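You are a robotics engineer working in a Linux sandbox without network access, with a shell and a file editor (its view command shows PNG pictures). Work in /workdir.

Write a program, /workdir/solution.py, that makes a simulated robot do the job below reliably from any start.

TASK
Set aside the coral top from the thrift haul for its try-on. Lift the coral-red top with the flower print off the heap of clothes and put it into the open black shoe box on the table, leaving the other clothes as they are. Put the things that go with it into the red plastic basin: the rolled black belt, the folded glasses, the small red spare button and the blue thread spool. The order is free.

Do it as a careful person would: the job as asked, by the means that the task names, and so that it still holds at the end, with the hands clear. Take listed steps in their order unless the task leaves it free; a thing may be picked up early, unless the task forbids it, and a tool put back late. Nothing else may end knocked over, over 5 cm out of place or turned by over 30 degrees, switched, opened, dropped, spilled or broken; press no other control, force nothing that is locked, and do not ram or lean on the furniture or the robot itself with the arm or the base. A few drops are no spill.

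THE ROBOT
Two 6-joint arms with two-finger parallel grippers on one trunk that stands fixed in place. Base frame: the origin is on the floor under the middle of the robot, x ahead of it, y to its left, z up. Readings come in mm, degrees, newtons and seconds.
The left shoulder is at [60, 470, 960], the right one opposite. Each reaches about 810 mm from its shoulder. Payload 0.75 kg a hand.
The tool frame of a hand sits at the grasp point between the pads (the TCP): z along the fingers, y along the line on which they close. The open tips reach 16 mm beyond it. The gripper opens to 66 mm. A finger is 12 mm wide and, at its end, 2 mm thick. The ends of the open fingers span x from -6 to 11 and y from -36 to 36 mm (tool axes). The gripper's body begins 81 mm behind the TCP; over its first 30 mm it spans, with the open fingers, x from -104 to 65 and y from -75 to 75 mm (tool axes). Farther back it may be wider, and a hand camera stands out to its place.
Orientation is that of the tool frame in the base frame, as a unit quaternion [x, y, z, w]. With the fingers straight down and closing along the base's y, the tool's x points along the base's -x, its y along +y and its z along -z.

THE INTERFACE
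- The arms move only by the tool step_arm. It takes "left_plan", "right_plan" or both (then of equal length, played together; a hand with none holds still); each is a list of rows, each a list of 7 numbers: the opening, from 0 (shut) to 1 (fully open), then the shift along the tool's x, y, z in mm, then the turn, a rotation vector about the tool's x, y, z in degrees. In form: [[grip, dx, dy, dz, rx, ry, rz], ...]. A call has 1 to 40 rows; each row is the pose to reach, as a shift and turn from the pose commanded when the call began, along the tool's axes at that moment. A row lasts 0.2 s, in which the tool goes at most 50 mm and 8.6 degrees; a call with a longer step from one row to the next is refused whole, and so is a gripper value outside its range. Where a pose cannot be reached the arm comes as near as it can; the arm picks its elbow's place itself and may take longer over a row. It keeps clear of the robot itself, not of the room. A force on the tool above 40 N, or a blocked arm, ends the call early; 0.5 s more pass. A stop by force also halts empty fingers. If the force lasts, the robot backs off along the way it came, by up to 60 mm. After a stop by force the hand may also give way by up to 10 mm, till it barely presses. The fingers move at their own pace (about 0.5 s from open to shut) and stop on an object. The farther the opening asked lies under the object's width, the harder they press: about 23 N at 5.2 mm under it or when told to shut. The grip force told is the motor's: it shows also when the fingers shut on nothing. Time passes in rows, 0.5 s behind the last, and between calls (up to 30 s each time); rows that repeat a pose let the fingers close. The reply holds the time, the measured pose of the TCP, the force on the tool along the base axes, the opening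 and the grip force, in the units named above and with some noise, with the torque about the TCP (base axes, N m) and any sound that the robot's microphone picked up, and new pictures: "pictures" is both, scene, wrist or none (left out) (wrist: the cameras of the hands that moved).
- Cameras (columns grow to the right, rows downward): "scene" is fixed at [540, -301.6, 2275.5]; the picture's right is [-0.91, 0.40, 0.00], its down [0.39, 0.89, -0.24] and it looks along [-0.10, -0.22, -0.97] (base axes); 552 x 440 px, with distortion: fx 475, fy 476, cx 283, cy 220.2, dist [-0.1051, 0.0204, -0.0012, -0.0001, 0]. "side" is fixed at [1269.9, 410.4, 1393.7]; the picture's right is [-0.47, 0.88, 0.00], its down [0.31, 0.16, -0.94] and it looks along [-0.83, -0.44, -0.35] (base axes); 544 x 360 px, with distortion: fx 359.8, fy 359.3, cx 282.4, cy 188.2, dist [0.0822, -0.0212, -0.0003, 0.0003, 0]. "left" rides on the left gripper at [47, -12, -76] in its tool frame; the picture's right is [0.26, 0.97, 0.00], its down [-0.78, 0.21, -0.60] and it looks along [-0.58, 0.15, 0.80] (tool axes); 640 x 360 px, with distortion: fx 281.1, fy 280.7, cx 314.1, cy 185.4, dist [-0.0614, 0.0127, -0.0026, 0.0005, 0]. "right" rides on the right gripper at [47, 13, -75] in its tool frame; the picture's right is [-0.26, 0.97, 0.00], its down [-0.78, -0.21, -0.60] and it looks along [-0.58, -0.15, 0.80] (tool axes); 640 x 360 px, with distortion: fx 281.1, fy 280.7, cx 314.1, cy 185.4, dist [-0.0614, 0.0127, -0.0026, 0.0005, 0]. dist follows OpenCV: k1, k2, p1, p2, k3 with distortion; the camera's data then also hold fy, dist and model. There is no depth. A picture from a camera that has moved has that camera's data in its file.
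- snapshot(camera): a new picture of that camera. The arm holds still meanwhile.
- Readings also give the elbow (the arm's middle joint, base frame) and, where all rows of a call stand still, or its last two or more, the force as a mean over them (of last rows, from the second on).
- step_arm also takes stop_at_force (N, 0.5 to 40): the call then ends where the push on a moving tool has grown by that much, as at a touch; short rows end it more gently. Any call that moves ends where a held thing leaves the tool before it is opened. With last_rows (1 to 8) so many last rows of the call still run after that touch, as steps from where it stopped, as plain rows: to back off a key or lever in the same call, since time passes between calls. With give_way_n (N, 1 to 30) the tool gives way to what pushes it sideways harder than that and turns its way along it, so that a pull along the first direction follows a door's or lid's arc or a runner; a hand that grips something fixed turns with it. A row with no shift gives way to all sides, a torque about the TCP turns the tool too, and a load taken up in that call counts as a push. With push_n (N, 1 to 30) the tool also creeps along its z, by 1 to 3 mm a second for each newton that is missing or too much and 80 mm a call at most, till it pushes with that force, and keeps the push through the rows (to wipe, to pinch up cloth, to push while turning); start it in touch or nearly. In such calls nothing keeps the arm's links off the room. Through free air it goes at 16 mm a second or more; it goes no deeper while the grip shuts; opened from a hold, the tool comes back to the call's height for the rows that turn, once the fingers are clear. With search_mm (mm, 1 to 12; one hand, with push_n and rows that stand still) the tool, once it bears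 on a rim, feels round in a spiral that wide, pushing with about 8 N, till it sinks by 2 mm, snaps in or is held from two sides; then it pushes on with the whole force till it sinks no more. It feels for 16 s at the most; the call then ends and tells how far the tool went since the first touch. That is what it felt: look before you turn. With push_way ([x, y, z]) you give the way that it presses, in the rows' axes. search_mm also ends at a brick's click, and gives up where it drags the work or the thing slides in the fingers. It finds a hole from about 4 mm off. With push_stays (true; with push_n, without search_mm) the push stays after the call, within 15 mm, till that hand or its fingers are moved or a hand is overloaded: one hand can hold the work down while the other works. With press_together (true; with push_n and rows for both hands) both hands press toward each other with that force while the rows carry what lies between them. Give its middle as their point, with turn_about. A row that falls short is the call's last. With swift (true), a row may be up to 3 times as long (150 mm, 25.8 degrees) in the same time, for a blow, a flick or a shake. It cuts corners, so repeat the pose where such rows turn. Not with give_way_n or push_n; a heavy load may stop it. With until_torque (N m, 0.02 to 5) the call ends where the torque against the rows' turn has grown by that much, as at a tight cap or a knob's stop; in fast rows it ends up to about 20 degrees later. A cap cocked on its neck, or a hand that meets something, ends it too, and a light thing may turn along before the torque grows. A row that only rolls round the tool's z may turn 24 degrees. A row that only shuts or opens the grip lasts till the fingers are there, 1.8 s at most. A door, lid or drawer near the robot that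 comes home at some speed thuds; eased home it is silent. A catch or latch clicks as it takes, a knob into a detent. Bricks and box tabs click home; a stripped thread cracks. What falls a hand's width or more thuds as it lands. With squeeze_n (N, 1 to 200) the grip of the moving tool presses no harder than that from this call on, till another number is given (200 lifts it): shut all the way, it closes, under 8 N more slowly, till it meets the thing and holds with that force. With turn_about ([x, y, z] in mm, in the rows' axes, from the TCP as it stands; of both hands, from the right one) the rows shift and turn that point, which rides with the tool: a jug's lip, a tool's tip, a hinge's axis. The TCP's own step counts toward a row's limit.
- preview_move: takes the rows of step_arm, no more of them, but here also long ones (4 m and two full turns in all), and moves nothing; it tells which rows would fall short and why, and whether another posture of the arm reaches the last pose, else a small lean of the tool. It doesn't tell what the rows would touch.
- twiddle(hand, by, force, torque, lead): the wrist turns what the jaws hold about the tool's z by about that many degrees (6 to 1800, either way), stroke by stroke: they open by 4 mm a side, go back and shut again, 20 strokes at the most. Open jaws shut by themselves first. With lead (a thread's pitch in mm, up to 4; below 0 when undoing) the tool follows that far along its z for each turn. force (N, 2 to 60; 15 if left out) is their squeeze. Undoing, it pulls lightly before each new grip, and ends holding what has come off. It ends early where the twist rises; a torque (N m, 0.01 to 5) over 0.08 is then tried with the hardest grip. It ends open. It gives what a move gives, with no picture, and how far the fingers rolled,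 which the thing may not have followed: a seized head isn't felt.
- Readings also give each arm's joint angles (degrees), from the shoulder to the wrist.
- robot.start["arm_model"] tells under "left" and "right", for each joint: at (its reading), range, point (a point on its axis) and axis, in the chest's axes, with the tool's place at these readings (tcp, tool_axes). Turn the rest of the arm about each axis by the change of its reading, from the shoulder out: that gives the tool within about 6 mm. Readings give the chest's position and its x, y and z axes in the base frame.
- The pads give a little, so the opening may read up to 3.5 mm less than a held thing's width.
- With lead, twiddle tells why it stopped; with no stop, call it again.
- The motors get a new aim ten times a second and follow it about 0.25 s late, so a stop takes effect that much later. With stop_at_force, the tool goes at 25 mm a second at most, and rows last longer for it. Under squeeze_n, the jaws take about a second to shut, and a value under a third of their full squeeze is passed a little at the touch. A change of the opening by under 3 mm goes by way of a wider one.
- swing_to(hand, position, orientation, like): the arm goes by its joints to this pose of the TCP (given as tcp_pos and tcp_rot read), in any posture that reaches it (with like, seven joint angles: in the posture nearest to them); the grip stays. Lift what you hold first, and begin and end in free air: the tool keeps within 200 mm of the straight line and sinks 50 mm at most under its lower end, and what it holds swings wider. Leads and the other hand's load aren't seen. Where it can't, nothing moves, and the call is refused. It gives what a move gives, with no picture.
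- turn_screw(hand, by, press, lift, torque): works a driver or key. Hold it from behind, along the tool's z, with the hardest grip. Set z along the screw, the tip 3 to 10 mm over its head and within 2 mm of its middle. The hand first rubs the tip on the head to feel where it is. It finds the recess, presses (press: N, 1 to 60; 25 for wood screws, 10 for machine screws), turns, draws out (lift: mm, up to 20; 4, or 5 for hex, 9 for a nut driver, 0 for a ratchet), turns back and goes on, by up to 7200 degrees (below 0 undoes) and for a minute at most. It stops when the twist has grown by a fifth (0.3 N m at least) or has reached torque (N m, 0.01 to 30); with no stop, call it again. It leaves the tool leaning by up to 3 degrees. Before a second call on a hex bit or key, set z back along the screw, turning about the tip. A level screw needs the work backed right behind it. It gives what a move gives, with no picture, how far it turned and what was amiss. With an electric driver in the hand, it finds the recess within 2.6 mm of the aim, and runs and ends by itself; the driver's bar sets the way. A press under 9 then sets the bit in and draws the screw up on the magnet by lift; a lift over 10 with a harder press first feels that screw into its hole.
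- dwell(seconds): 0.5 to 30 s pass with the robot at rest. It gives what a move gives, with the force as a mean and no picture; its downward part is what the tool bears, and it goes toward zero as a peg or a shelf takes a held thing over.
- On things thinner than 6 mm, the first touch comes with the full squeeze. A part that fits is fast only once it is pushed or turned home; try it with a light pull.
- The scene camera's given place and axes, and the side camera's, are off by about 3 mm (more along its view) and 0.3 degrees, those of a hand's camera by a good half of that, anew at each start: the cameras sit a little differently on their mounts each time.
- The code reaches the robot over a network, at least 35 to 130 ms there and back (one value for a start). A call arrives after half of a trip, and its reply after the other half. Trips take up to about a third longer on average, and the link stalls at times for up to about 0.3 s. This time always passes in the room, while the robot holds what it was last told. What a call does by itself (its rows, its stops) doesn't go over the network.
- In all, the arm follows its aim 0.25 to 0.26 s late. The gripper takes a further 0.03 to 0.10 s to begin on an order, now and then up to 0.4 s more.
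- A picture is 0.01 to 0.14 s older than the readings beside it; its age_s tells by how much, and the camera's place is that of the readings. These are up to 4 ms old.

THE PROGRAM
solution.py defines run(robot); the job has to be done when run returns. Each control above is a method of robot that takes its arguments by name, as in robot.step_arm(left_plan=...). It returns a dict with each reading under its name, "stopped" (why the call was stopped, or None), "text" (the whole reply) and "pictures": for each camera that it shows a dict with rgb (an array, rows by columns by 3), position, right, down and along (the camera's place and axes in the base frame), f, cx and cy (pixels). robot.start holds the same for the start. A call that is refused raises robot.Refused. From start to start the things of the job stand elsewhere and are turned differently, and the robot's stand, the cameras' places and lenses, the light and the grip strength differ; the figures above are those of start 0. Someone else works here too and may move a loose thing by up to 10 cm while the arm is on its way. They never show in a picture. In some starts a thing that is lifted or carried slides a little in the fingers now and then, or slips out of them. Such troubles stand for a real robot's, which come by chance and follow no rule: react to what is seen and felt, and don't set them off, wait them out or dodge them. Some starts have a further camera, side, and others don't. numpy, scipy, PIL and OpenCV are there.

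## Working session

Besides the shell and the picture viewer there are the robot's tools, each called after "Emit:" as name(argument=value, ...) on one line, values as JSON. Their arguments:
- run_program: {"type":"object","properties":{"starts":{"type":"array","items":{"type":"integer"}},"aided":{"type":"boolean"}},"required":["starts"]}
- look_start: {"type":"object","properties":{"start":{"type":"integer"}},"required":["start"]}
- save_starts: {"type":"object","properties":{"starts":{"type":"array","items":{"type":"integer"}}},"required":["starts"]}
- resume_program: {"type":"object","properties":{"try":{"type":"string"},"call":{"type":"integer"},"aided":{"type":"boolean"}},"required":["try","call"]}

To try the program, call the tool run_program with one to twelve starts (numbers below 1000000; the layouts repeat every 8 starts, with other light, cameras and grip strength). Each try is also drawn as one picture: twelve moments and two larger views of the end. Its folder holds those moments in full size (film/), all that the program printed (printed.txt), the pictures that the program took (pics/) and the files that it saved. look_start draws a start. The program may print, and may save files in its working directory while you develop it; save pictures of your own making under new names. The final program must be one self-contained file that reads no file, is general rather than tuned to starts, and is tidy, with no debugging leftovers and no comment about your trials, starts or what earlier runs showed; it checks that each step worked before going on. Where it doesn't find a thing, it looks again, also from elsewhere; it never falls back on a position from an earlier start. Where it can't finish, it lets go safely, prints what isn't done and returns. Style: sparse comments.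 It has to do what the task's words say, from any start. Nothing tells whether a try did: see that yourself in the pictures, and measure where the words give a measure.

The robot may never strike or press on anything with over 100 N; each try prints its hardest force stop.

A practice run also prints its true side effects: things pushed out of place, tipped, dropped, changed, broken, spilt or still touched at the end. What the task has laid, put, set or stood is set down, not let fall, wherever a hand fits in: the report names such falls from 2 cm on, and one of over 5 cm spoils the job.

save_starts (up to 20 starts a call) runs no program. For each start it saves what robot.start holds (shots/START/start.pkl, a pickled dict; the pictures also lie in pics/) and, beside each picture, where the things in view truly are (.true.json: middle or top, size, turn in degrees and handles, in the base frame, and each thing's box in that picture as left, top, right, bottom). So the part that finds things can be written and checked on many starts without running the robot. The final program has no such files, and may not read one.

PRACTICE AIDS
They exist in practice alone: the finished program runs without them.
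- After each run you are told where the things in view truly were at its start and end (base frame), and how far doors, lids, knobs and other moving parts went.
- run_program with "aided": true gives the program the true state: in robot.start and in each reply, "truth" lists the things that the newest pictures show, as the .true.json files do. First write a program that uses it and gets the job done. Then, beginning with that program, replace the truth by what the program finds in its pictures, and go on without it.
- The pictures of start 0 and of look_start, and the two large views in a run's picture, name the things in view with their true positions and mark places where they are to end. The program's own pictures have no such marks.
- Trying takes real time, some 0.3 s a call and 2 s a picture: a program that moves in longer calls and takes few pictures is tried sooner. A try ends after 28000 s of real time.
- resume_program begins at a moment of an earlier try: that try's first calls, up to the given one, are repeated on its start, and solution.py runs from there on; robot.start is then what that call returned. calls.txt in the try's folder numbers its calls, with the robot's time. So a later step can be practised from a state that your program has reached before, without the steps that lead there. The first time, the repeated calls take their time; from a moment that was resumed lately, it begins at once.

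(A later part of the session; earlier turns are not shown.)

```bash
cd /workdir && cat src/a_geo.py src/b_see.py
```

```text
"""Puts the belt, button, spool and glasses into the basin, then the coral top into the shoe box."""
from contextlib import suppress
from copy import copy
from dataclasses import dataclass, replace
from itertools import combinations, product

import cv2
import numpy as np
from scipy.optimize import least_squares
from scipy.spatial.transform import Rotation as Rot

TABLE = 760.0
UP = np.array([0.0, 0.0, 1.0])
FULL_GAP, TIP = 66.0, 16.0
BASIN_RIM, BASIN_FLOOR, BASIN_RIM_Z, BASIN_FLOOR_Z = 91.5, 70.0, TABLE + 76, TABLE + 5
BOX_LENGTH, BOX_WIDTH, BOX_RIM_Z, BOX_FLOOR_Z = 311.0, 191.0, TABLE + 120, TABLE + 9
BELT_OUTER, BELT_HOLE, BELT_HEIGHT = 40.5, 15.0, 38.0
TOP_BITE, TOP_DEPTH, TOP_LAYERS = 27.5, 32.0, 6.5


class Trouble(Exception):
    pass


# ---------------------------------------------------------------- geometry

def heading(angle):
    a = np.radians(angle)
    return np.stack([np.cos(a), np.sin(a), 0 * a], -1)


def bearing(v):
    return np.degrees(np.arctan2(v[..., 1], v[..., 0]))


def wrap(angle):
    return (angle + 180) % 360 - 180


def length(v):
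    return np.linalg.norm(v, axis=-1)


def apart(a, b):
    return length(np.asarray(a)[..., :2] - np.asarray(b)[..., :2])


def at_height(p, z):
    return np.array([p[0], p[1], z], float)


def middle_of(points):
    return (points.min(0) + points.max(0)) / 2


def along_outline(outline, step):
    """Evenly spaced points round a closed outline."""
    loop = np.vstack([outline, outline[:1]])
    run = np.r_[0, np.cumsum(length(np.diff(loop, axis=0)))]
    return np.stack([np.interp(np.arange(0, run[-1], step), run, column) for column in loop.T], -1)


def turn(axis, angle):
    return Rot.from_rotvec(np.multiply.outer(angle, np.eye(3)['xyz'.index(axis)]), degrees=True).as_matrix()


def hand_frame(yaw, lean=0.0, side=0.0):
    """Fingers down, closing across yaw, leaning toward yaw and to its left."""
    return turn('z', yaw) @ turn('y', -lean) @ turn('x', side) @ np.diag([-1.0, 1.0, -1.0])


def ring(radius, z, n=28):
    return radius * heading(np.arange(n) * 360 / n) + z * UP


def drum(radius, low, high):
    return np.vstack([ring(radius, low), ring(radius, high)])


def finger_points(gap, sign, steps):
    tip = np.array([[-3.5, 0, TIP], [8.5, 0, TIP], [-3.5, 2.5, TIP], [8.5, 2.5, TIP]])
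    knee = np.array([[-19, 0, -43], [23.6, 3, -43], [-19, 29, -43], [23.6, 29, -43]])
    root = np.array([[-22, 0, -74], [24, 3, -74], [-22, 30, -74], [24, 30, -74]])
    points = np.vstack([*np.linspace(tip, knee, steps), *np.linspace(knee, root, steps // 2 + 1)[1:]])
    return (points + [0, gap / 2, 0]) * [1, sign, 1]


def slab(x0, x1, y0, y1, z):
    return np.array([[x, y, z] for x in np.linspace(x0, x1, int((x1 - x0) / 16) + 2) for y in np.linspace(y0, y1, int((y1 - y0) / 16) + 2)])


HAND_BODY = np.vstack([slab(-25, 25, -75, 75, -81), slab(-112, -40, -25, 25, -90), slab(-112, -112, -25, 25, -140),
                       slab(25, 65, -35, 35, -72), slab(65, 65, -35, 35, -120), ring(45, -200, 12)])


def hand_points(gap):
    """Points on the outside of the hand, in tool axes."""
    return np.vstack([finger_points(gap, 1, 9), finger_points(gap, -1, 9), HAND_BODY])


def carried(p, R, points):
    return p[..., None, :] + points @ np.swapaxes(R, -1, -2)


# ---------------------------------------------------------------- seeing

class View:
    """A picture, the place of its camera and the pixels that the robot leaves free."""

    def __init__(self, pic):
        self.rgb = pic['rgb'].astype(np.float32)
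        self.eye = np.array(pic['position'], float)
        self.axes = np.array([pic['right'], pic['down'], pic['along']], float)
        self.lens = np.array([[pic['f'], 0, pic['cx']], [0, pic.get('fy', pic['f']), pic['cy']], [0, 0, 1]])
        self.dist = np.array(pic.get('dist', np.zeros(5)), float)
        self.free = np.ones(self.rgb.shape[:2], np.uint8)
        self.tone = None

    def pixels(self, points):
        d = (points - self.eye) @ self.axes.T
        x, y = (d[..., i] / np.maximum(d[..., 2], 1e-3) for i in (0, 1))
        r2 = x * x + y * y
        k1, k2, p1, p2, k3 = self.dist
        k = 1 + r2 * (k1 + r2 * (k2 + r2 * k3))
        u = self.lens[0, 0] * (x * k + 2 * p1 * x * y + p2 * (r2 + 2 * x * x)) + self.lens[0, 2]
        v = self.lens[1, 1] * (y * k + 2 * p2 * x * y + p1 * (r2 + 2 * y * y)) + self.lens[1, 2]
        return np.where((r2 < 4)[..., None], np.stack([u, v], -1), np.nan)

    def hide(self, points, margin):
        uv = self.pixels(points)
        uv = uv[~np.isnan(uv[:, 0])]
        if len(uv) > 2:
            hull = cv2.convexHull(uv.round().astype(np.int32))
            cv2.fillConvexPoly(self.free, hull, 0)
            cv2.polylines(self.free, [hull], True, 0, 2 * margin + 1)

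    def without(self, hulls, margin):
        view = copy(self)
        view.free = self.free.copy()
        for points in hulls:
            view.hide(points, margin)
        return view

    def table_tone(self):
        colours = self.rgb[self.free > 0][::5]
        return np.median(colours[colours.min(1) >= np.median(colours.min(1))], 0)

    def plan(self, centre, n, step):
        """The picture laid on the level plane through centre: log colour against the table's, and where it is seen."""
        offsets = np.arange(-n, n + 1) * step
        points = centre + np.stack([*np.meshgrid(offsets, offsets), np.zeros((2 * n + 1,) * 2)], -1)
        uv = np.nan_to_num(self.pixels(points), nan=-9).astype(np.float32)
        rgb = cv2.remap(self.rgb, uv, None, cv2.INTER_LINEAR, borderMode=cv2.BORDER_REPLICATE)
        seen = cv2.remap(self.free, uv, None, cv2.INTER_NEAREST) * (apart(points, self.eye) < 3 * (self.eye[2] - centre[2]))
        return np.log((rgb + 4) / (self.tone + 4)).astype(np.float32), seen.astype(np.float32)


def disc(radius):
    size = 2 * max(1, round(radius)) + 1
    return cv2.getStructuringElement(cv2.MORPH_ELLIPSE, (size, size))


def ramp(value, low, high):
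    return np.clip((value - low) / (high - low), 0, 1)


def redness(c):
    return c[..., 0] - c[..., 1] - np.maximum(c[..., 1] - c[..., 2], 0)


def red(c, step):
    return ramp(redness(c), 0.25, 0.65)


def coral(c, step):
    return ramp(redness(c), 0.45, 0.85) * ramp(c[..., 0], -1.0, -0.6)


def fleece(c, step):
    """Coral, with the pale sheen into which it runs out at a fold."""
    grown, sheen = coral(c, step) > 0.5, (redness(c) > 0.14) & (c[..., 0] > -0.3)
    for _ in range(round(40 / step)):
        grown |= sheen & (cv2.dilate(grown.astype(np.uint8), disc(1)) > 0)
    return grown


def blue(c, step):
    return ramp(c[..., 2] - c[..., 1], 0.25, 0.5) * ramp(c[..., 2], -1.6, -1.1)


def black(c, step):
    return ramp(-c[..., 0], 0.6, 1.1) * ramp(c[..., 2] - c[..., 0], -0.45, -0.1)


def cardboard(c, step):
    return ramp(c[..., 1] - c[..., 2], 0.08, 0.25) * ramp(c[..., 1] - c[..., 2], 1.1, 0.8) * ramp(redness(c), 0.3, 0.1)


def fruit(c, step):
    return cv2.morphologyEx(ramp(c.max(-1) - c.min(-1), 0.6, 1.0) * ramp(c.max(-1), -0.9, -0.6), cv2.MORPH_OPEN, disc(9 / step))


def wire(c, step):
    shade = np.ascontiguousarray(c[..., 2])
    return ramp(cv2.morphologyEx(shade, cv2.MORPH_BLACKHAT, disc(5 / step)), 0.15, 0.6) * ramp(c[..., 0] - c[..., 2], 0.05, 0.3)


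def edge(c, step):
    return ramp(cv2.morphologyEx(c.mean(-1), cv2.MORPH_GRADIENT, disc(3 / step)), 0.1, 0.5)


@dataclass
class Shape:
    """How a thing looks in one way of lying: convex parts with or without its colour, or wires."""
    pose: str
    colour: object
    level: float
    reach: float
    parts: tuple = ()
    wires: tuple = ()
    period: float = 0
    band: float = 6
    rim: tuple = ()
    hull: tuple = ()

    def kernel(self, eye, place, yaw, step):
        n = int(self.reach / step)
        centre, spin = at_height(place, TABLE), turn('z', yaw)

        def cast(points):
            p = centre + points @ spin.T
            flat = eye + (p - eye) * ((eye[2] - TABLE - self.level) / (eye[2] - p[:, 2]))[:, None]
            return np.round(16 * ((flat - centre)[:, :2] / step + n)).astype(np.int32)

        body = np.zeros((2 * n + 1,) * 2, np.uint8)
        for points, value in sorted(self.parts, key=lambda part: -length(centre + spin @ part[0].mean(0) - eye)):
            cv2.fillConvexPoly(body, cv2.convexHull(cast(points)), value, shift=4)
        for points in self.wires:
            cv2.polylines(body, [cast(points)], False, 1, max(1, round(3 / step)), shift=4)
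        inside = (body - cv2.erode(body, disc(self.band / step))).astype(np.float32)
        outside = (cv2.dilate(body, disc(self.band / step)) - body).astype(np.float32)
        least = 60 / step ** 2
        return cv2.GaussianBlur(inside / max(inside.sum(), least) - outside / max(outside.sum(), least), (0, 0), 0.7)


@dataclass
class Thing:
    shape: Shape
    place: np.ndarray
    yaw: float = 0.0
    score: float = 0.0
    seen: float = 0.0
    tail: tuple = ()

    def points(self, local):
        return self.place + np.asarray(local, float) @ turn('z', self.yaw).T

    def body(self):
        """Points on the thing, in its own axes."""
        lines = [np.linspace(a, b, int(length(b - a) / 6) + 2)[1:] for w in self.shape.wires + self.tail for a, b in zip(w, w[1:])]
        return np.vstack([points for points, _ in self.shape.parts] + [line - 2 * UP for line in lines] + list(self.shape.hull))


def on_its_side(points, middle, radius):
    return (points - middle * UP) @ turn('y', 90.0).T + radius * UP


def glasses_wires():
    a = np.linspace(0, 2 * np.pi, 25)
    u, b = (np.sign(f) * np.abs(f) ** 0.7 for f in (np.cos(a), np.sin(a)))
    rims = [np.c_[side + 25.2 * u, -15.5 + 6 * b, 20.4 + 17.7 * b] for side in (-32.8, 32.8)]
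    rest = ([[-8, -13, 29], [8, -13, 29]],
            [[-57, -12, 30], [-64.6, -8.4, 31], [-62, -1.9, 29], [25.6, 11.2, 24], [50, 9, 10]],
            [[57, -12, 30], [65.7, -8, 31], [64.4, 5.6, 25], [-34.6, 18.2, 19], [-52.6, 14, 6]])
    return rims + [np.array(w, float) for w in rest]


def glasses_shape(pose, roll):
    wires = [w @ turn('x', roll).T for w in glasses_wires()]
    every = np.vstack(wires)
    middle = (every.min(0) + every.max(0)) / 2
    wires = tuple(w - at_height(middle, every[:, 2].min() - 2) for w in wires)
    corners = tuple(np.array([x, y, 0]) * np.ptp(every, axis=0) / 2 for x in (-1, 1) for y in (-1, 1))
    return Shape(pose, wire, 22, 105, wires=wires, period=360, band=4, hull=corners)


SPOOL_PARTS = ((drum(14, 0, 4), 0), (drum(12.5, 4, 39), 1), (drum(14, 39, 43), 0))
BOX_CORNERS = np.array([[1, 1, 0], [-1, 1, 0], [-1, -1, 0], [1, -1, 0]]) * [BOX_LENGTH / 2, BOX_WIDTH / 2, 0]
BUCKLE = np.array([[39.8, -13.5, 2], [73, 0, 2], [73, 0, 36], [39.8, -13.5, 36]])
SHAPES = {
    'basin': [Shape('flat', red, 70, 170, ((np.vstack([ring(BASIN_RIM, 76, 48), ring(BASIN_FLOOR + 2, 0, 48)]), 1),), band=8)],
    'box': [Shape('flat', cardboard, 120, 210, ((BOX_CORNERS + 120 * UP, 1),), period=180, band=8,
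                  rim=(Shape('flat', edge, 120, 210, wires=(BOX_CORNERS[[0, 1, 2, 3, 0]] + 120 * UP,), band=18),))],
    'button': [Shape('flat', red, 3, 30, ((drum(9.8, 0, 4), 1),)),
               Shape('rolling', red, 11, 40, ((on_its_side(drum(9.8, 0, 4), 2, 11), 1),), period=180)],
    'spool': [Shape('flat', blue, 22, 55, SPOOL_PARTS),
              Shape('rolling', blue, 14, 55, tuple((on_its_side(p, 21.5, 14), v) for p, v in SPOOL_PARTS), period=180)],
    'belt': [Shape('flat', black, 25, 95, ((drum(BELT_OUTER, 0, BELT_HEIGHT), 1),), band=8),
             Shape('rolling', black, 40, 110, ((on_its_side(drum(BELT_OUTER, 0, BELT_HEIGHT), 19, BELT_OUTER), 1),), period=180, band=8)],
    'glasses': [glasses_shape('flat', 0), glasses_shape('turned', 180), glasses_shape('face', 108), glasses_shape('back', -75)],
    'buckle': [Shape(pose, wire, 20, 110, wires=(BUCKLE * [1, s, 1],), period=360, band=4) for pose, s in (('flat', 1), ('turned', -1))],
}


def summit(row, i):
    if not 0 < i < len(row) - 1:
        return i
    return i + 0.5 * (row[i - 1] - row[i + 1]) / min(row[i - 1] - 2 * row[i] + row[i + 1], -1e-9)


def slide(views, shape, near, span, yaws, step):
    """Slides a shape over the views; the score is its colour inside its outline less that outside."""
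    m, n = int(span / step), int(shape.reach / step)
    layers = []
    for view in views:
        colours, seen = view.plan(at_height(near, TABLE + shape.level), m + n, step)
        for look in (shape, *shape.rim) if seen.any() else ():
            colour = (look.colour(colours, step) * seen).astype(np.float32)
            layers.append((view.eye, look, colour if look.wires else colour - seen / 2, colour, seen))
    best, top = Thing(shape, at_height(near, TABLE)), -np.inf
    for yaw in yaws if layers else ():
        kernels = [look.kernel(eye, near, yaw, step) for eye, look, *_ in layers]
        fit = sum(cv2.matchTemplate(layer[2], k, cv2.TM_CCORR) for layer, k in zip(layers, kernels))
        row, col = np.unravel_index(fit.argmax(), fit.shape)
        if fit[row, col] > top:
            top, window = fit[row, col], np.s_[row:row + 2 * n + 1, col:col + 2 * n + 1]
            score = min(top, sum((layer[3][window] * k).sum() for layer, k in zip(layers, kernels)))
            seen = sum((layer[4][window] * abs(k)).sum() / abs(k).sum().clip(1e-6) for layer, k in zip(layers, kernels))
            shift = step * np.array([summit(fit[row], col) - m, summit(fit[:, col], row) - m, 0])
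            best = Thing(shape, at_height(near, TABLE) + shift, yaw, score / max(seen, 0.5), seen)
    return best


def locate(views, name, near, span, step=1.0):
    """The best fit of a thing within span of a place; its usual way of lying wins a close call."""
    fits = []
    for shape in SHAPES[name]:
        fit = slide(views, shape, near, span, np.arange(0, shape.period or 1, 7.5), 2 * step)
        if span > 30:
            fit = slide(views, shape, fit.place, 16 * step, fit.yaw + np.arange(-10, 11, 5) if shape.period else [0], 2 * step)
        fit = slide(views, shape, fit.place, 5 * step, fit.yaw + np.arange(-6, 7, 1.5) if shape.period else [0], step)
        fits.append(fit)
        if fit.score > GOOD[name][1]:
            break
    return max(fits, key=lambda fit: fit.score + 0.05 * (fit.shape.pose == 'flat'))


# Scores from which a fit counts, and from which no other way of lying need be tried; area of the colour in mm^2.
GOOD = {'basin': (0.3, 0), 'box': (0.2, 0), 'button': (0.35, 0.55), 'spool': (0.3, 0.6), 'belt': (0.45, 0.7),
        'glasses': (0.25, 0.5), 'buckle': (0.1, 1)}
AREA = {'basin': (9000, 45000), 'box': (15000, 110000), 'button': (70, 900), 'spool': (60, 2200), 'belt': (2200, 11000), 'glasses': (700, 9000)}


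def blobs(views, colour, centre, span, step, join):
    """Patches on the level plane through centre that have a colour in all views of them, each as the places of its cells."""
    n = int(span / step)
    least = np.min([np.where(seen > 0, colour(colours, step), 2) for colours, seen in (view.plan(centre, n, step) for view in views)], 0)
    mask = cv2.morphologyEx(((least > 0.5) & (least < 2)).astype(np.uint8), cv2.MORPH_CLOSE, disc(join / step))
    count, labels, stats, _ = cv2.connectedComponentsWithStats(mask)
    found = []
    for i in range(1, count):
        x, y, w, h, area = stats[i]
        if area * step ** 2 >= 50:
            rows, cols = np.nonzero(labels[y:y + h, x:x + w] == i)
            found.append(centre + step * np.c_[cols + x - n, rows + y - n, 0 * rows])
    return found


def search(views, name, centre, span, allowed=lambda place: True, step=1.0):
    """The best fit of a thing among all patches of its colour and size, or None."""
    shape, tried, fits = SHAPES[name][0], [], []
    for view in views:
        for cells in blobs([view], shape.colour, at_height(centre, TABLE + shape.level), span, 2 * step, 8 if shape.wires else 3):
            place = cells.mean(0)
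            if AREA[name][0] < len(cells) * 4 * step ** 2 < AREA[name][1] and allowed(place) and all(apart(place, p) > 0.25 * shape.reach for p in tried):
                tried.append(place)
                fits.append(locate(views, name, place, 0.6 * shape.reach, step))
    fits = [fit for fit in fits if fit.score > GOOD[name][0] and allowed(fit.place)]
    return max(fits, key=lambda fit: fit.score * min(fit.seen, 2) ** 0.5, default=None)


def find_top(views, centre, span, step=3.0, least=6000):
    """The outline of the largest coral patch on the level plane through centre, anticlockwise, or None."""
    cells = max(blobs(views, fleece, centre, span, step, 24), key=len, default=[])
    if len(cells) * step ** 2 > least:
        return cells[cv2.convexHull(cells[:, :2].astype(np.float32), returnPoints=False)[:, 0]]


def coral_at(box, view):
    """The cells of coral that a view shows within the box's rim, and those beyond it; in the box's axes."""
    patches = blobs([view], coral, at_height(box.place, BOX_RIM_Z), 330, 3.0, 30)
    cells = (np.vstack([np.zeros((0, 3))] + [cells for cells in patches if len(cells) > 90]) - box.place) @ turn('z', box.yaw)
    beyond = (abs(cells) - BOX_CORNERS[0])[:, :2].max(1)
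    return cells[beyond < 0], cells[beyond > 10]


def print_height(views, place, span):
    """The height at which the views agree best on the print round a place, and how well."""
    heights, scores = np.arange(TABLE + 10, TABLE + 170, 4.0), []
    for z in heights:
        plans = [view.plan(at_height(place, z), int(span / 2), 2.0) for view in views]
        plans = [(c[..., 1] - cv2.GaussianBlur(c[..., 1], (0, 0), 5), seen > 0) for c, seen in plans]
        pairs = [(a[a_seen & b_seen], b[a_seen & b_seen]) for (a, a_seen), (b, b_seen) in combinations(plans, 2)]
        a, b = np.hstack(pairs)
        scores.append(a @ b / (length(a) * length(b) + 10))
    return heights[np.argmax(scores)], max(scores)


def find_fruit(view, basin, heap):
    """The cells of the brightly coloured pile that stands near the basin and higher than it, or None."""
    patches = blobs([view], fruit, at_height(basin, TABLE + 140), 480, 3.0, 24)
    patches = [cells for cells in patches if len(cells) * 9 > 2000 and (heap is None or apart(cells.mean(0), heap) > 300)]
    return np.vstack(patches) if patches else None


def with_buckle(views, belt):
    if belt.shape.pose != 'flat':
        return belt
    fits = [slide(views, shape, belt.place, 3, np.arange(0, 360, 3), 1.0) for shape in SHAPES['buckle']]
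    best = max(fits, key=lambda fit: fit.score * fit.seen * (1.3 if fit.shape.pose == 'flat' else 1))
    return replace(belt, yaw=best.yaw, tail=best.shape.wires)
```

```bash
cd /workdir && cat src/c_arm.py src/d_plan.py
```

```text
# ---------------------------------------------------------------- the arm

def divided(poses, distance, angle):
    """The steps from the first pose through the others, none longer than distance or angle."""
    steps = []
    for (p0, R0), (p1, R1) in zip(poses, poses[1:]):
        spin = Rot.from_matrix(R0.T @ R1).as_rotvec(degrees=True)
        n = int(max(length(p1 - p0) / distance, length(spin) / angle)) + 1
        steps += [(p0 + (p1 - p0) * k / n, R0 @ Rot.from_rotvec(spin * k / n, degrees=True).as_matrix()) for k in range(1, n + 1)]
    return steps


class Arm:
    """One arm. Its methods take true poses; the readings are corrected by what calibrate() found."""

    def __init__(self, robot, side):
        self.robot, self.side, self.reply = robot, side, robot.start
        model = robot.start['arm_model'][side]
        joints = np.array([*np.array(model['point'])[[1, 3, 5]], model['tcp']], float)
        self.shoulder = joints[0] + robot.start['chest position']
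        self.upper, self.fore, self.hand = length(np.diff(joints, axis=0))
        self.span = self.upper + self.fore + self.hand + TIP
        self.error, self.mount = np.zeros(5), np.zeros(3)
        self.datum = self.joints(*self.from_polar([0, 480, TABLE + 60, 0, 0, 0]))
        self.aim = self.reading()
        self.aim_known = True
        self.opening = FULL_GAP
        self.tone = None

    def reading(self, reply=None):
        reply = reply or self.reply
        return np.array(reply[self.side + '_tcp_pos'], float), Rot.from_quat(reply[self.side + '_tcp_rot']).as_matrix()

    @property
    def gap(self):
        return self.reply[self.side + '_finger_gap']

    @property
    def upward_force(self):
        return self.reply[self.side + '_wrist_force'][2]

    def joints(self, p, R):
        """The six joint angles for poses; shoulder, elbow and wrist bend downward."""
        d = p - self.hand * R[..., 2] - self.shoulder
        far = length(d)
        elbow = np.arccos(np.clip((far ** 2 - self.upper ** 2 - self.fore ** 2) / (2 * self.upper * self.fore), -1, 1))
        dip = -np.arcsin(d[..., 2] / far) - np.arctan2(self.fore * np.sin(elbow), self.upper + self.fore * np.cos(elbow))
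        W = turn('y', -np.degrees(dip + elbow)) @ turn('z', -bearing(d)) @ R @ turn('y', -90.0)
        wrist = np.arctan2(W[..., 1, 0], -W[..., 2, 0]), np.arccos(np.clip(W[..., 0, 0], -1, 1)), np.arctan2(W[..., 0, 1], W[..., 0, 2])
        return np.degrees(np.stack([np.arctan2(d[..., 1], d[..., 0]), dip, elbow, *wrist], -1))

    def frame(self, q):
        upper = turn('z', q[..., 0]) @ turn('y', q[..., 1])
        fore = upper @ turn('y', q[..., 2])
        R = fore @ turn('x', q[..., 3]) @ turn('y', q[..., 4]) @ turn('x', q[..., 5]) @ turn('y', 90.0)
        return self.shoulder + self.upper * upper[..., 0] + self.fore * fore[..., 0] + self.hand * R[..., 2], R

    def base_shift(self, error):
        return self.frame(self.datum)[0] - self.frame(self.datum + np.r_[0, error])[0]

    def as_true(self, p, R, error=None):
        error = self.error if error is None else error
        p, R = self.frame(self.joints(p, R) + np.r_[0, error])
        return p + self.base_shift(error), R

    def joints_for(self, p, R):
        """What the joints read when the hand truly is at a pose."""
        return self.joints(p - self.base_shift(self.error), R) - np.r_[0, self.error]

    def pose(self):
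        return self.as_true(*self.reading())

    def slack(self, p, R):
        """How many degrees poses lie inside the arm's limits."""
        q = self.joints_for(p, R)[..., 1:]
        return np.minimum(q - [-105, 20, -80, 16, -160], [-11, 143, 80, 120, 160] - q).min(-1)

    def view(self, reply=None, load=None):
        reply = reply or self.reply
        view, (p, R) = View(reply['pictures'][self.side]), self.reading(reply)
        view.eye, gap = view.eye + R @ self.mount, reply[self.side + '_finger_gap']
        roots = np.mgrid[-30:25:12j, gap / 2:gap / 2 + 50:12j, -74:-45:4j].reshape(3, -1).T
        for sign in (1, -1):
            view.hide(p + finger_points(gap, sign, 40) @ R.T, 7)
            view.hide(p + roots * [1, sign, 1] @ R.T, 7)
        if load is not None:
            view.hide(p + load @ R.T, 12)
        true_p, true_R = self.as_true(p, R)
        view.eye, view.axes, view.tone = true_p + (view.eye - p) @ R @ true_R.T, view.axes @ R @ true_R.T, self.tone
        return view

    def look(self, load=None):
        self.reply = {**self.reply, 'pictures': self.robot.snapshot(camera=self.side)['pictures']}
        return self.view(load=load)

    def hide_from(self, view):
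        p, R = self.reading()
        joints = self.shoulder, np.array(self.reply[self.side + '_elbow']), p - self.hand * R[:, 2]
        ball = np.vstack([ring(55, 0, 8), 55 * UP, -55 * UP])
        for a, b in zip(joints, joints[1:]):
            view.hide(np.vstack([a + ball, b + ball]), 2)
        view.hide(p + hand_points(FULL_GAP) @ R.T, 3)

    def play(self, aims, **options):
        """Leads the commanded pose through aims."""
        steps = divided([self.aim, *aims], 49, 8.5)
        for first in range(0, len(steps), 40):
            chunk, (p0, R0) = steps[first:first + 40], self.aim
            rows = [[float(x) for x in (self.opening / FULL_GAP, *R0.T @ (p - p0), *Rot.from_matrix(R0.T @ R).as_rotvec(degrees=True))] for p, R in chunk]
            self.reply = self.robot.step_arm(**{self.side + '_plan': rows}, **options)
            self.aim = chunk[-1]
            self.aim_known &= 'out of reach' not in self.reply['text']
            if self.reply['stopped']:
                self.aim, self.aim_known = self.reading(), False
                raise Trouble(self.reply['stopped'])

    def lead(self, poses, pace=15.0, **options):
        """Takes the hand through poses. The command runs ahead of each joint by what friction will hold it back."""
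        last = self.joints(*self.reading())
        lag, aims = wrap(last - self.joints(*self.aim)), []
        for p, R in divided([self.pose(), *poses], pace, 7.5):
            q, reach = self.joints_for(p, R), apart(p - 0.7 * self.hand * R[:, 2], self.shoulder)
            step = wrap(q - last)
            rising, falling = np.array([[-0.1, reach / 400 - 1.3, -0.5, 0, 0, -0.2], [0.1, reach / 150 - 0.9, 0.3, 0.4, 0.45, 0.2]])
            gain = np.where(step > 0, rising, falling) - lag
            reverses = (lag - (rising + falling) / 2) * step > 0
            change = np.where(reverses, gain * 0.85 * (abs(step) > 0.15), gain * np.minimum(abs(step) / 15, 1))
            lag = lag + change
            aims += [self.frame(last - lag)] * int(abs(change).max() > 0.8) + [self.frame(q - lag)]
            last = q
        self.play(aims + aims[-1:] * (3 if 'pictures' in options else 1), **options)

    def grip(self, opening, **options):
        """Sets the fingers; a jolt that stops them on the way is followed by a second try."""
        self.opening = float(np.clip(opening, 1.3, FULL_GAP))
        try:
            self.play([self.aim], **options)
        except Trouble:
            self.play([self.aim], **options)

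    def polar(self, p, R):
        """A pose as bearing, radius and height about the shoulder, then tilt and spin as seen along that bearing."""
        d = p - self.shoulder
        local = turn('z', -bearing(d)) @ R
        axis = np.cross(-UP, local[:, 2])
        tilt = axis / max(length(axis), 1e-9) * np.degrees(np.arccos(np.clip(-local[2, 2], -1, 1)))
        flat = Rot.from_rotvec(-tilt, degrees=True).apply(-local[:, 0])
        return np.array([bearing(d), np.hypot(d[0], d[1]), p[2], tilt[0], tilt[1], bearing(flat)])

    def from_polar(self, q):
        R = turn('z', q[0]) @ Rot.from_rotvec([q[3], q[4], 0], degrees=True).as_matrix() @ hand_frame(q[5])
        return at_height(self.shoulder + q[1] * heading(q[0]), q[2]), R

    def within_reach(self, q):
        """The pose for polar coordinates, drawn in toward the shoulder if the arm is too short for it."""
        p, R = self.from_polar(q)
        while self.joints_for(p, R)[2] < 16 and apart(p, self.shoulder) > 200:
            p = p - heading(q[0])
        return p, R

    def leaning(self, q):
        """Polar coordinates with the hand leaned outward as far as the arm needs to get there."""
        options = q - np.outer(np.arange(0, 61, 3), np.eye(6)[4])
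        return max(options, key=lambda option: min(self.slack(*self.from_polar(option)), 14))

    def leg(self, a, b, pace=42.0):
        d = abs(b - a)
        n = int(np.ceil(1.05 * max(np.hypot(np.radians(d[0]) * max(a[1], b[1]), np.hypot(d[1], d[2])) / pace, (d[0] + length(d[3:])) / 7.5)))
        return [self.within_reach(q) for q in np.linspace(a, b, n + 1)[1:]]

    def travel(self, stations, pace=42.0, **options):
        """Goes round the shoulder through polar stations, with a short halt at each."""
        poses = []
        for a, b in zip([self.polar(*self.pose()), *stations], stations):
            leg = self.leg(np.array(a, float), np.array(b, float), pace)
            poses += leg + leg[-1:]
        self.lead(poses[:-1] or [self.pose()], pace, **options)

    def rise(self, height, pace=15.0, **options):
        self.travel([self.polar(*self.pose()) + [0, 0, height, 0, 0, 0]], pace, **options)

    def regain_aim(self):
        """Rises into free air, where a swing sets the commanded pose anew."""
        self.rise(np.clip(TABLE + 200 - self.pose()[0][2], 5, 130))
        p, R = self.within_reach(self.polar(*self.reading()) + [0, -8, 15, 0, 0, 0])
        self.reply = self.robot.swing_to(hand=self.side, position=p.tolist(), orientation=Rot.from_matrix(R).as_quat().tolist(),
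                                         like=list(self.reply[self.side + '_joint angles']))
        self.aim_known = not self.reply['stopped']
        self.aim = (p, R) if self.aim_known else self.reading()

    def find_mount(self, replies):
        """Finds how far the camera sits from its given place, by the outline of the open fingertips in its pictures."""
        view, (p, R) = View(replies[0]['pictures'][self.side]), self.reading(replies[0])
        shade = np.percentile([reply['pictures'][self.side]['rgb'].mean(-1) for reply in replies], 70, axis=0)
        shade = cv2.GaussianBlur(np.log(shade + 4).astype(np.float32), (0, 0), 0.8)
        outline = np.vstack([np.linspace(a, b, 10)[1:-1] for a, b in zip(TIP_OUTLINE, TIP_OUTLINE[1:])]) + [0, FULL_GAP / 2, 0]
        outward, mount = np.repeat([[1, 0.6, 0], [0, 0, 1], [-1, 0, 0]], 8, 0), np.zeros(3)
        for step, width in ((1, 1.2), (0.15, 0.5)):
            mounts = mount + step * np.array(list(product(range(-7, 8), repeat=3))) * [1, 1, 2] @ view.axes @ R
            contrast = 0
            for finger, sign in product((1, -1), repeat=2):
                uv = view.pixels(p + ((outline + sign * width * outward) * [1, finger, 1] - mounts[:, None]) @ R.T)
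                contrast = contrast + sign * cv2.remap(shade, uv.astype(np.float32), None, cv2.INTER_LINEAR).mean(1) / 2
            mount = mounts[contrast.argmax()]
        self.mount = mount * (contrast.max() > 0.2)

    def calibrate(self, replies):
        """Finds the joints' offsets at which the table's grain agrees between pictures. Returns how many points agree."""
        self.find_mount(replies)
        self.tone = np.median([self.view(reply).table_tone() for reply in replies], 0)
        p, R = (np.array(part) for part in zip(*map(self.reading, replies)))
        raw = [View(reply['pictures'][self.side]) for reply in replies]
        mounts, sights = np.einsum('nj,njk->nk', [v.eye for v in raw] - p, R) + self.mount, [v.axes for v in raw] @ R
        centre = at_height((p - 80 * R[..., 0]).mean(0), TABLE)

        def misfit(error, first, second, rays, others):
            true_p, true_R = self.as_true(p, R, error)
            eyes, axes = true_p + np.einsum('njk,nk->nj', true_R, mounts), sights @ np.swapaxes(true_R, 1, 2)
            d = np.einsum('nj,njk->nk', rays, axes[first])
            q = np.einsum('njk,nk->nj', axes[second], eyes[first] + d * (TABLE - eyes[first, 2:]) / d[:, 2:] - eyes[second])
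            return np.r_[raw[0].lens[0, 0] * (q[:, :2] / q[:, 2:] - others[:, :2] / others[:, 2:]).ravel(), np.tile(error * PRIOR, 100)]

        for span in (20, 10, 4):
            views = [self.view(reply) for reply in replies]
            grains = [grain(view, centre) for view in views]
            ties = [(i, j, views[i].axes @ (centre + here - views[i].eye), views[j].axes @ (centre + there - views[j].eye))
                    for i, j in np.ndindex(len(views), len(views)) if i != j for here, there in tie_points(grains[i], grains[j], span)]
            if len(ties) < 20:
                return 0
            ties = [np.array(column) for column in zip(*ties)]
            self.error = least_squares(misfit, self.error, loss='soft_l1', f_scale=span / 12, args=ties).x
        return int((abs(misfit(self.error, *ties)[:2 * len(ties[0])]) < 0.6).sum()) // 2


TIP_OUTLINE = np.array([[11.3, 7.2, 2], [8.5, 0, TIP], [-1.5, 0, TIP], [-4.2, 0, 2]])
PRIOR = np.array([0.6, 0.6, 0.02, 0.02, 0.02])
GRAIN_STEP, GRAIN_CELLS = 1.5, 260


def grain(view, centre):
    """The fine pattern of the bare table, and where it is seen."""
    colours, seen = view.plan(centre, GRAIN_CELLS, GRAIN_STEP)
    smooth = cv2.GaussianBlur(colours, (0, 0), 1)
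    bare = (smooth.max(-1) - smooth.min(-1) < 0.25) & (smooth.mean(-1) > -0.6) & (smooth.mean(-1) < 0.3)
    bare = cv2.erode(bare * seen, disc(3))
    shade = smooth.mean(-1)
    return (shade - cv2.GaussianBlur(shade * bare, (0, 0), 5) / (cv2.GaussianBlur(bare, (0, 0), 5) + 1e-4)) * bare, bare


def tie_points(first, second, span, half=16):
    (a, a_seen), (b, b_seen) = first, second
    cells = range(half + span, len(a) - half - span, 22)
    for i in cells:
        for j in cells:
            patch = np.s_[i - half:i + half, j - half:j + half]
            if a_seen[i, j] and b_seen[i, j] and a_seen[patch].mean() > 0.85 and b_seen[patch].mean() > 0.7:
                fit = cv2.matchTemplate(b[i - half - span:i + half + span, j - half - span:j + half + span], a[patch], cv2.TM_CCOEFF_NORMED)
                row, col = np.unravel_index(fit.argmax(), fit.shape)
                if fit[row, col] > 0.6 and 0 < row < 2 * span and 0 < col < 2 * span:
                    here = np.array([j - GRAIN_CELLS, i - GRAIN_CELLS, 0])
                    yield GRAIN_STEP * here, GRAIN_STEP * (here + [summit(fit[row], col) - span, summit(fit[:, col], row) - span, 0])


# ---------------------------------------------------------------- planning

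BLOCKED = 1000


class Ground:
    """A map of how high things stand on the table."""
    STEP, CELLS = 2.0, 480

    def __init__(self, centre):
        self.origin = centre[:2] - self.STEP * self.CELLS
        self.maps = {0: np.full((2 * self.CELLS,) * 2, TABLE, np.float32)}

    def mask(self, points):
        cells = np.round(16 * (points[:, :2] - self.origin) / self.STEP).astype(np.int32)
        return cv2.fillConvexPoly(np.zeros(self.maps[0].shape, np.uint8), cv2.convexHull(cells), 1, shift=4) > 0

    def add(self, points, hole=None):
        mask = self.mask(points) if hole is None else self.mask(points) & ~self.mask(hole)
        self.maps[0][mask] = np.maximum(self.maps[0][mask], points[:, 2].max())

    def add_thing(self, name, thing):
        for line in thing.tail:
            self.add(thing.points(line + 2 * UP))
        hole = thing.points(ring(BELT_HOLE + 1, 0)) if name == 'belt' and thing.shape.pose == 'flat' else None
        self.add(thing.points(replace(thing, tail=()).body()), hole)

    def add_box(self, box):
        outer, inner = (box.points(BOX_CORNERS + margin * np.sign(BOX_CORNERS) + (BOX_RIM_Z - TABLE + 2) * UP) for margin in (6, -9))
        self.add(outer, inner)

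    def add_basin(self, place):
        x, y = (self.origin[i] + self.STEP * np.arange(2 * self.CELLS) - place[i] for i in (0, 1))
        r = np.hypot(x, y[:, None])
        inside = r < BASIN_RIM + 2
        self.maps[0][inside] = np.interp(r[inside], [BASIN_FLOOR, BASIN_RIM - 2], [BASIN_FLOOR_Z, BASIN_RIM_Z])

    def rise(self, points, margin):
        """How far each set of points must go up to clear everything by margin sideways."""
        if margin not in self.maps:
            self.maps[margin] = cv2.dilate(self.maps[0], disc(margin / self.STEP))
        cells = np.clip(np.round((points[..., :2] - self.origin) / self.STEP), 0, 2 * self.CELLS - 1).astype(int)
        return (self.maps[margin][cells[..., 1], cells[..., 0]] - points[..., 2]).max(-1)


@dataclass
class Grips:
    """Poses of the hand in a thing's own axes, what speaks against each, and whether it will bear lifting."""
    p: np.ndarray
    R: np.ndarray
    cost: np.ndarray
    firm: np.ndarray
    width: float
    opening: float
    parting: float

    def __getitem__(self, i):
        return replace(self, p=self.p[i], R=self.R[i], cost=self.cost[i], firm=self.firm[i])

    def on(self, place, yaw):
        spin = turn('z', yaw)
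        return place + (spin @ self.p[..., None])[..., 0], spin @ self.R

    def tipped(self, angles):
        """The first grip, with hand and thing tipped together by each angle about the line on which the fingers close."""
        tip = Rot.from_rotvec(np.outer(angles, self.R[0, :, 1]), degrees=True).as_matrix()
        lift = np.outer(self.width / 2 * abs(np.sin(np.radians(angles))), UP)
        return replace(self, p=tip @ self.p[0] + lift, R=tip @ self.R[0], cost=0.15 * np.abs(angles), firm=self.firm[[0] * len(angles)])


def grips_for(name, thing):
    """The ways to take a thing; with its width, and the openings for taking it and for letting go."""
    pose, around, sides = thing.shape.pose, np.arange(0, 360, 15), [0]
    if name == 'button':
        spots, gaps, sides = [([0, 0, 0], yaw) for yaw in range(0, 360, 10 if pose == 'flat' else 180)], (21, 33, 29), [0, -4, 4]
    elif name == 'spool' and pose == 'flat':
        spots, gaps = [([0, 0, 33], yaw) for yaw in around], (25, 48, 35)
    elif name == 'spool':
        spots, gaps, sides = [([0, 0, 14], yaw) for yaw in (0, 180)], (25, 48, 35), [0, -12, 12, -24, 24]
    elif name == 'belt' and pose == 'flat':
        spots, gaps = [(29 * heading(a) + 29 * UP, a + flip) for a in around[3:-2] for flip in (90, -90)], (33, 52, 44)
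    elif name == 'belt':
        spots, gaps, sides = [([0, 0, 70], yaw) for yaw in (90, -90)], (38, 62, 50), [0, -10, 10]
    else:
        spots, gaps = [([0, y, 19], yaw) for y in (0, -8, 8) for yaw in (0, 180)], (42, 66, 62)
        sides = [0, -6, 6, -12, 12, -18, 18, -25, 25]
    rows = [(*point, yaw, lean, side) for point, yaw in spots for lean in range(-25, 51, 5) for side in sides]
    *point, yaw, lean, side = np.array(rows, float).T
    R = hand_frame(yaw, lean, side)
    pad = np.tile([2.5, 0, TIP - 10], (len(R), 1))
    if name == 'button':
        pad[:, 0], pad[:, 2] = 2.5 + np.clip(0.3 * lean, -4.5, 4.5), TIP
    cost = 0.15 * abs(lean) + 0.3 * abs(side) if name != 'button' else 0.8 * abs(lean) + 2 * abs(side)
    # Glasses roll out of fingers that slant against the lean of the lenses.
    firm = (name != 'glasses') | ((point[1] == 0) & (R[:, 1, 2] < 0.15) & (R[:, 1, 2] > (-0.35 if pose == 'flat' else -0.15)))
    grips = Grips(np.transpose(point) - np.einsum('njk,nk->nj', R, pad), R, cost + 40 * ~firm, firm, *gaps)
    lowest = carried(grips.p, R, hand_points(grips.opening))[..., 2].min(-1)
    grips.p[:, 2] += -lowest if name == 'button' else np.maximum(5 - lowest, 0)
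    return grips


def strain(arm, p, R, climb):
    """What speaks against poses that are entered from climb above: infinite where the arm can't take them."""
    slack = np.minimum(arm.slack(p, R), arm.slack(p + climb * UP, R))
    return np.where(slack > 0, 0.4 * np.maximum(12 - slack, 0), np.inf)


def pick_costs(arm, ground, thing, grips):
    p, R = grips.on(thing.place, thing.yaw)
    hand = carried(p, R, hand_points(grips.opening))
    touches = sum(weight * (ground.rise(hand, margin) > 0.5) for margin, weight in ((2, BLOCKED), (6, 12), (10, 6), (18, 3)))
    return grips.cost + strain(arm, p, R, 70) + touches + 1.5 * (1 + (R[..., 0] * heading(bearing(p - arm.shoulder))).sum(-1))


def spots_in_basin(name, thing, basin, contents, outward):
    """Places and turns for a thing in the basin. The belt goes to one side, the glasses onto it, the rest beside it."""
    turns, belt = np.arange(0, 360, 10), contents.get('belt')
    if name == 'belt' and thing.shape.pose == 'flat':
        rows = [(*-22 * heading(outward + a)[:2], outward + a + 55 * s, 0.1 * abs(abs(wrap(a)) - 90)) for a in turns for s in (1, -1)]
    elif name == 'glasses' and belt and belt.shape.pose == 'flat':
        rows = [(*share * (belt.place - basin)[:2], yaw, 3 * (1 - share)) for share in (0.7, 0.45, 0.2) for yaw in turns]
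    else:
        rows = [(x, y, yaw, 0.05 * abs(np.hypot(x, y) - 40)) for x in range(-48, 49, 4) for y in range(-48, 49, 4) for yaw in turns if np.hypot(x, y) < 50]
    rows = np.array(rows, float)
    return at_height(basin, BASIN_FLOOR_Z) + rows[:, :3] * [1, 1, 0], rows[:, 2], rows[:, 3]


def best_release(arm, ground, thing, grips, spots):
    """The grip and the spot that go best together: their cost, the grip's index, and the thing as it is let go."""
    places, yaws, costs = spots
    rests = np.maximum(ground.rise(carried(places, turn('z', yaws), thing.body()), 2), 0)
    costs = costs + sum(0.1 * np.maximum(ground.rise(carried(places, turn('z', yaws), thing.body()), margin) - rests, 0) for margin in (6, 10))
    order = np.argsort(rests + costs)
    keep = np.concatenate([order[yaws[order] == yaw][:12] for yaw in np.unique(yaws)])
    g, s = (a.ravel() for a in np.meshgrid(np.arange(len(grips.p)), keep))
    p, R = grips[g].on(places[s], yaws[s])
    total = grips.cost[g] + costs[s] + strain(arm, p, R, 75)
    few = np.argsort(total + rests[s])[:2500]
    g, s, p, R, total = g[few], s[few], p[few], R[few], total[few]
    hand = carried(p, R, hand_points(grips.parting))
    rise = np.maximum(rests[s], ground.rise(hand, 2))
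    total = total + rise + np.maximum(rise - rests[s] - 14, 0) + sum(0.15 * np.maximum(ground.rise(hand, margin) - rise, 0) for margin in (6, 10, 14))
    i = total.argmin()
    return total[i], g[i], replace(thing, place=places[s[i]] + rise[i] * UP, yaw=yaws[s[i]])


def grip_on_top(arm, ground, outline, box, tried):
    """A pose that straddles the top's edge, one finger beside it and one on it; and the way in from that edge.

    An edge that runs along the box is preferred, since the top will hang flat beneath it."""
    edge = along_outline(outline, 10)
    chords = np.roll(edge, -4, 0) - np.roll(edge, 4, 0)
    along = chords / length(chords)[:, None]
    inward = np.cross(UP, along)
    cost = (2 * (80 - length(chords)) + 0.2 * abs(((edge - middle_of(outline)) * along).sum(-1))
            + 50 * abs(inward @ heading(box.yaw)) + sum(10 * (apart(edge, place) < 25) for place in tried))
    i, flip, lean, side = np.array(list(product(range(len(edge)), (0, 180), range(0, 50, 5), (0, -12, 12, -24, 24)))).T
    p, R = edge[i] + TOP_BITE * inward[i], hand_frame(bearing(along[i]) + flip, lean, side)
    p[:, 2] = max(p[0, 2] - TOP_DEPTH, TABLE + 24)
    cost = cost[i] + 0.3 * lean + abs(side) + strain(arm, p, R, 65) + 5 * (1 + (R[..., 0] * heading(bearing(p - arm.shoulder))).sum(-1))
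    for k in np.argsort(cost)[:np.isfinite(cost).sum()]:
        if ground.rise(carried(p[k], R[k], np.vstack([hand_points(gap) for gap in (FULL_GAP, 40, 15)])), 2) <= 0:
            return p[k], R[k], inward[i[k]]
    raise Trouble('the hand has no way to it')
```

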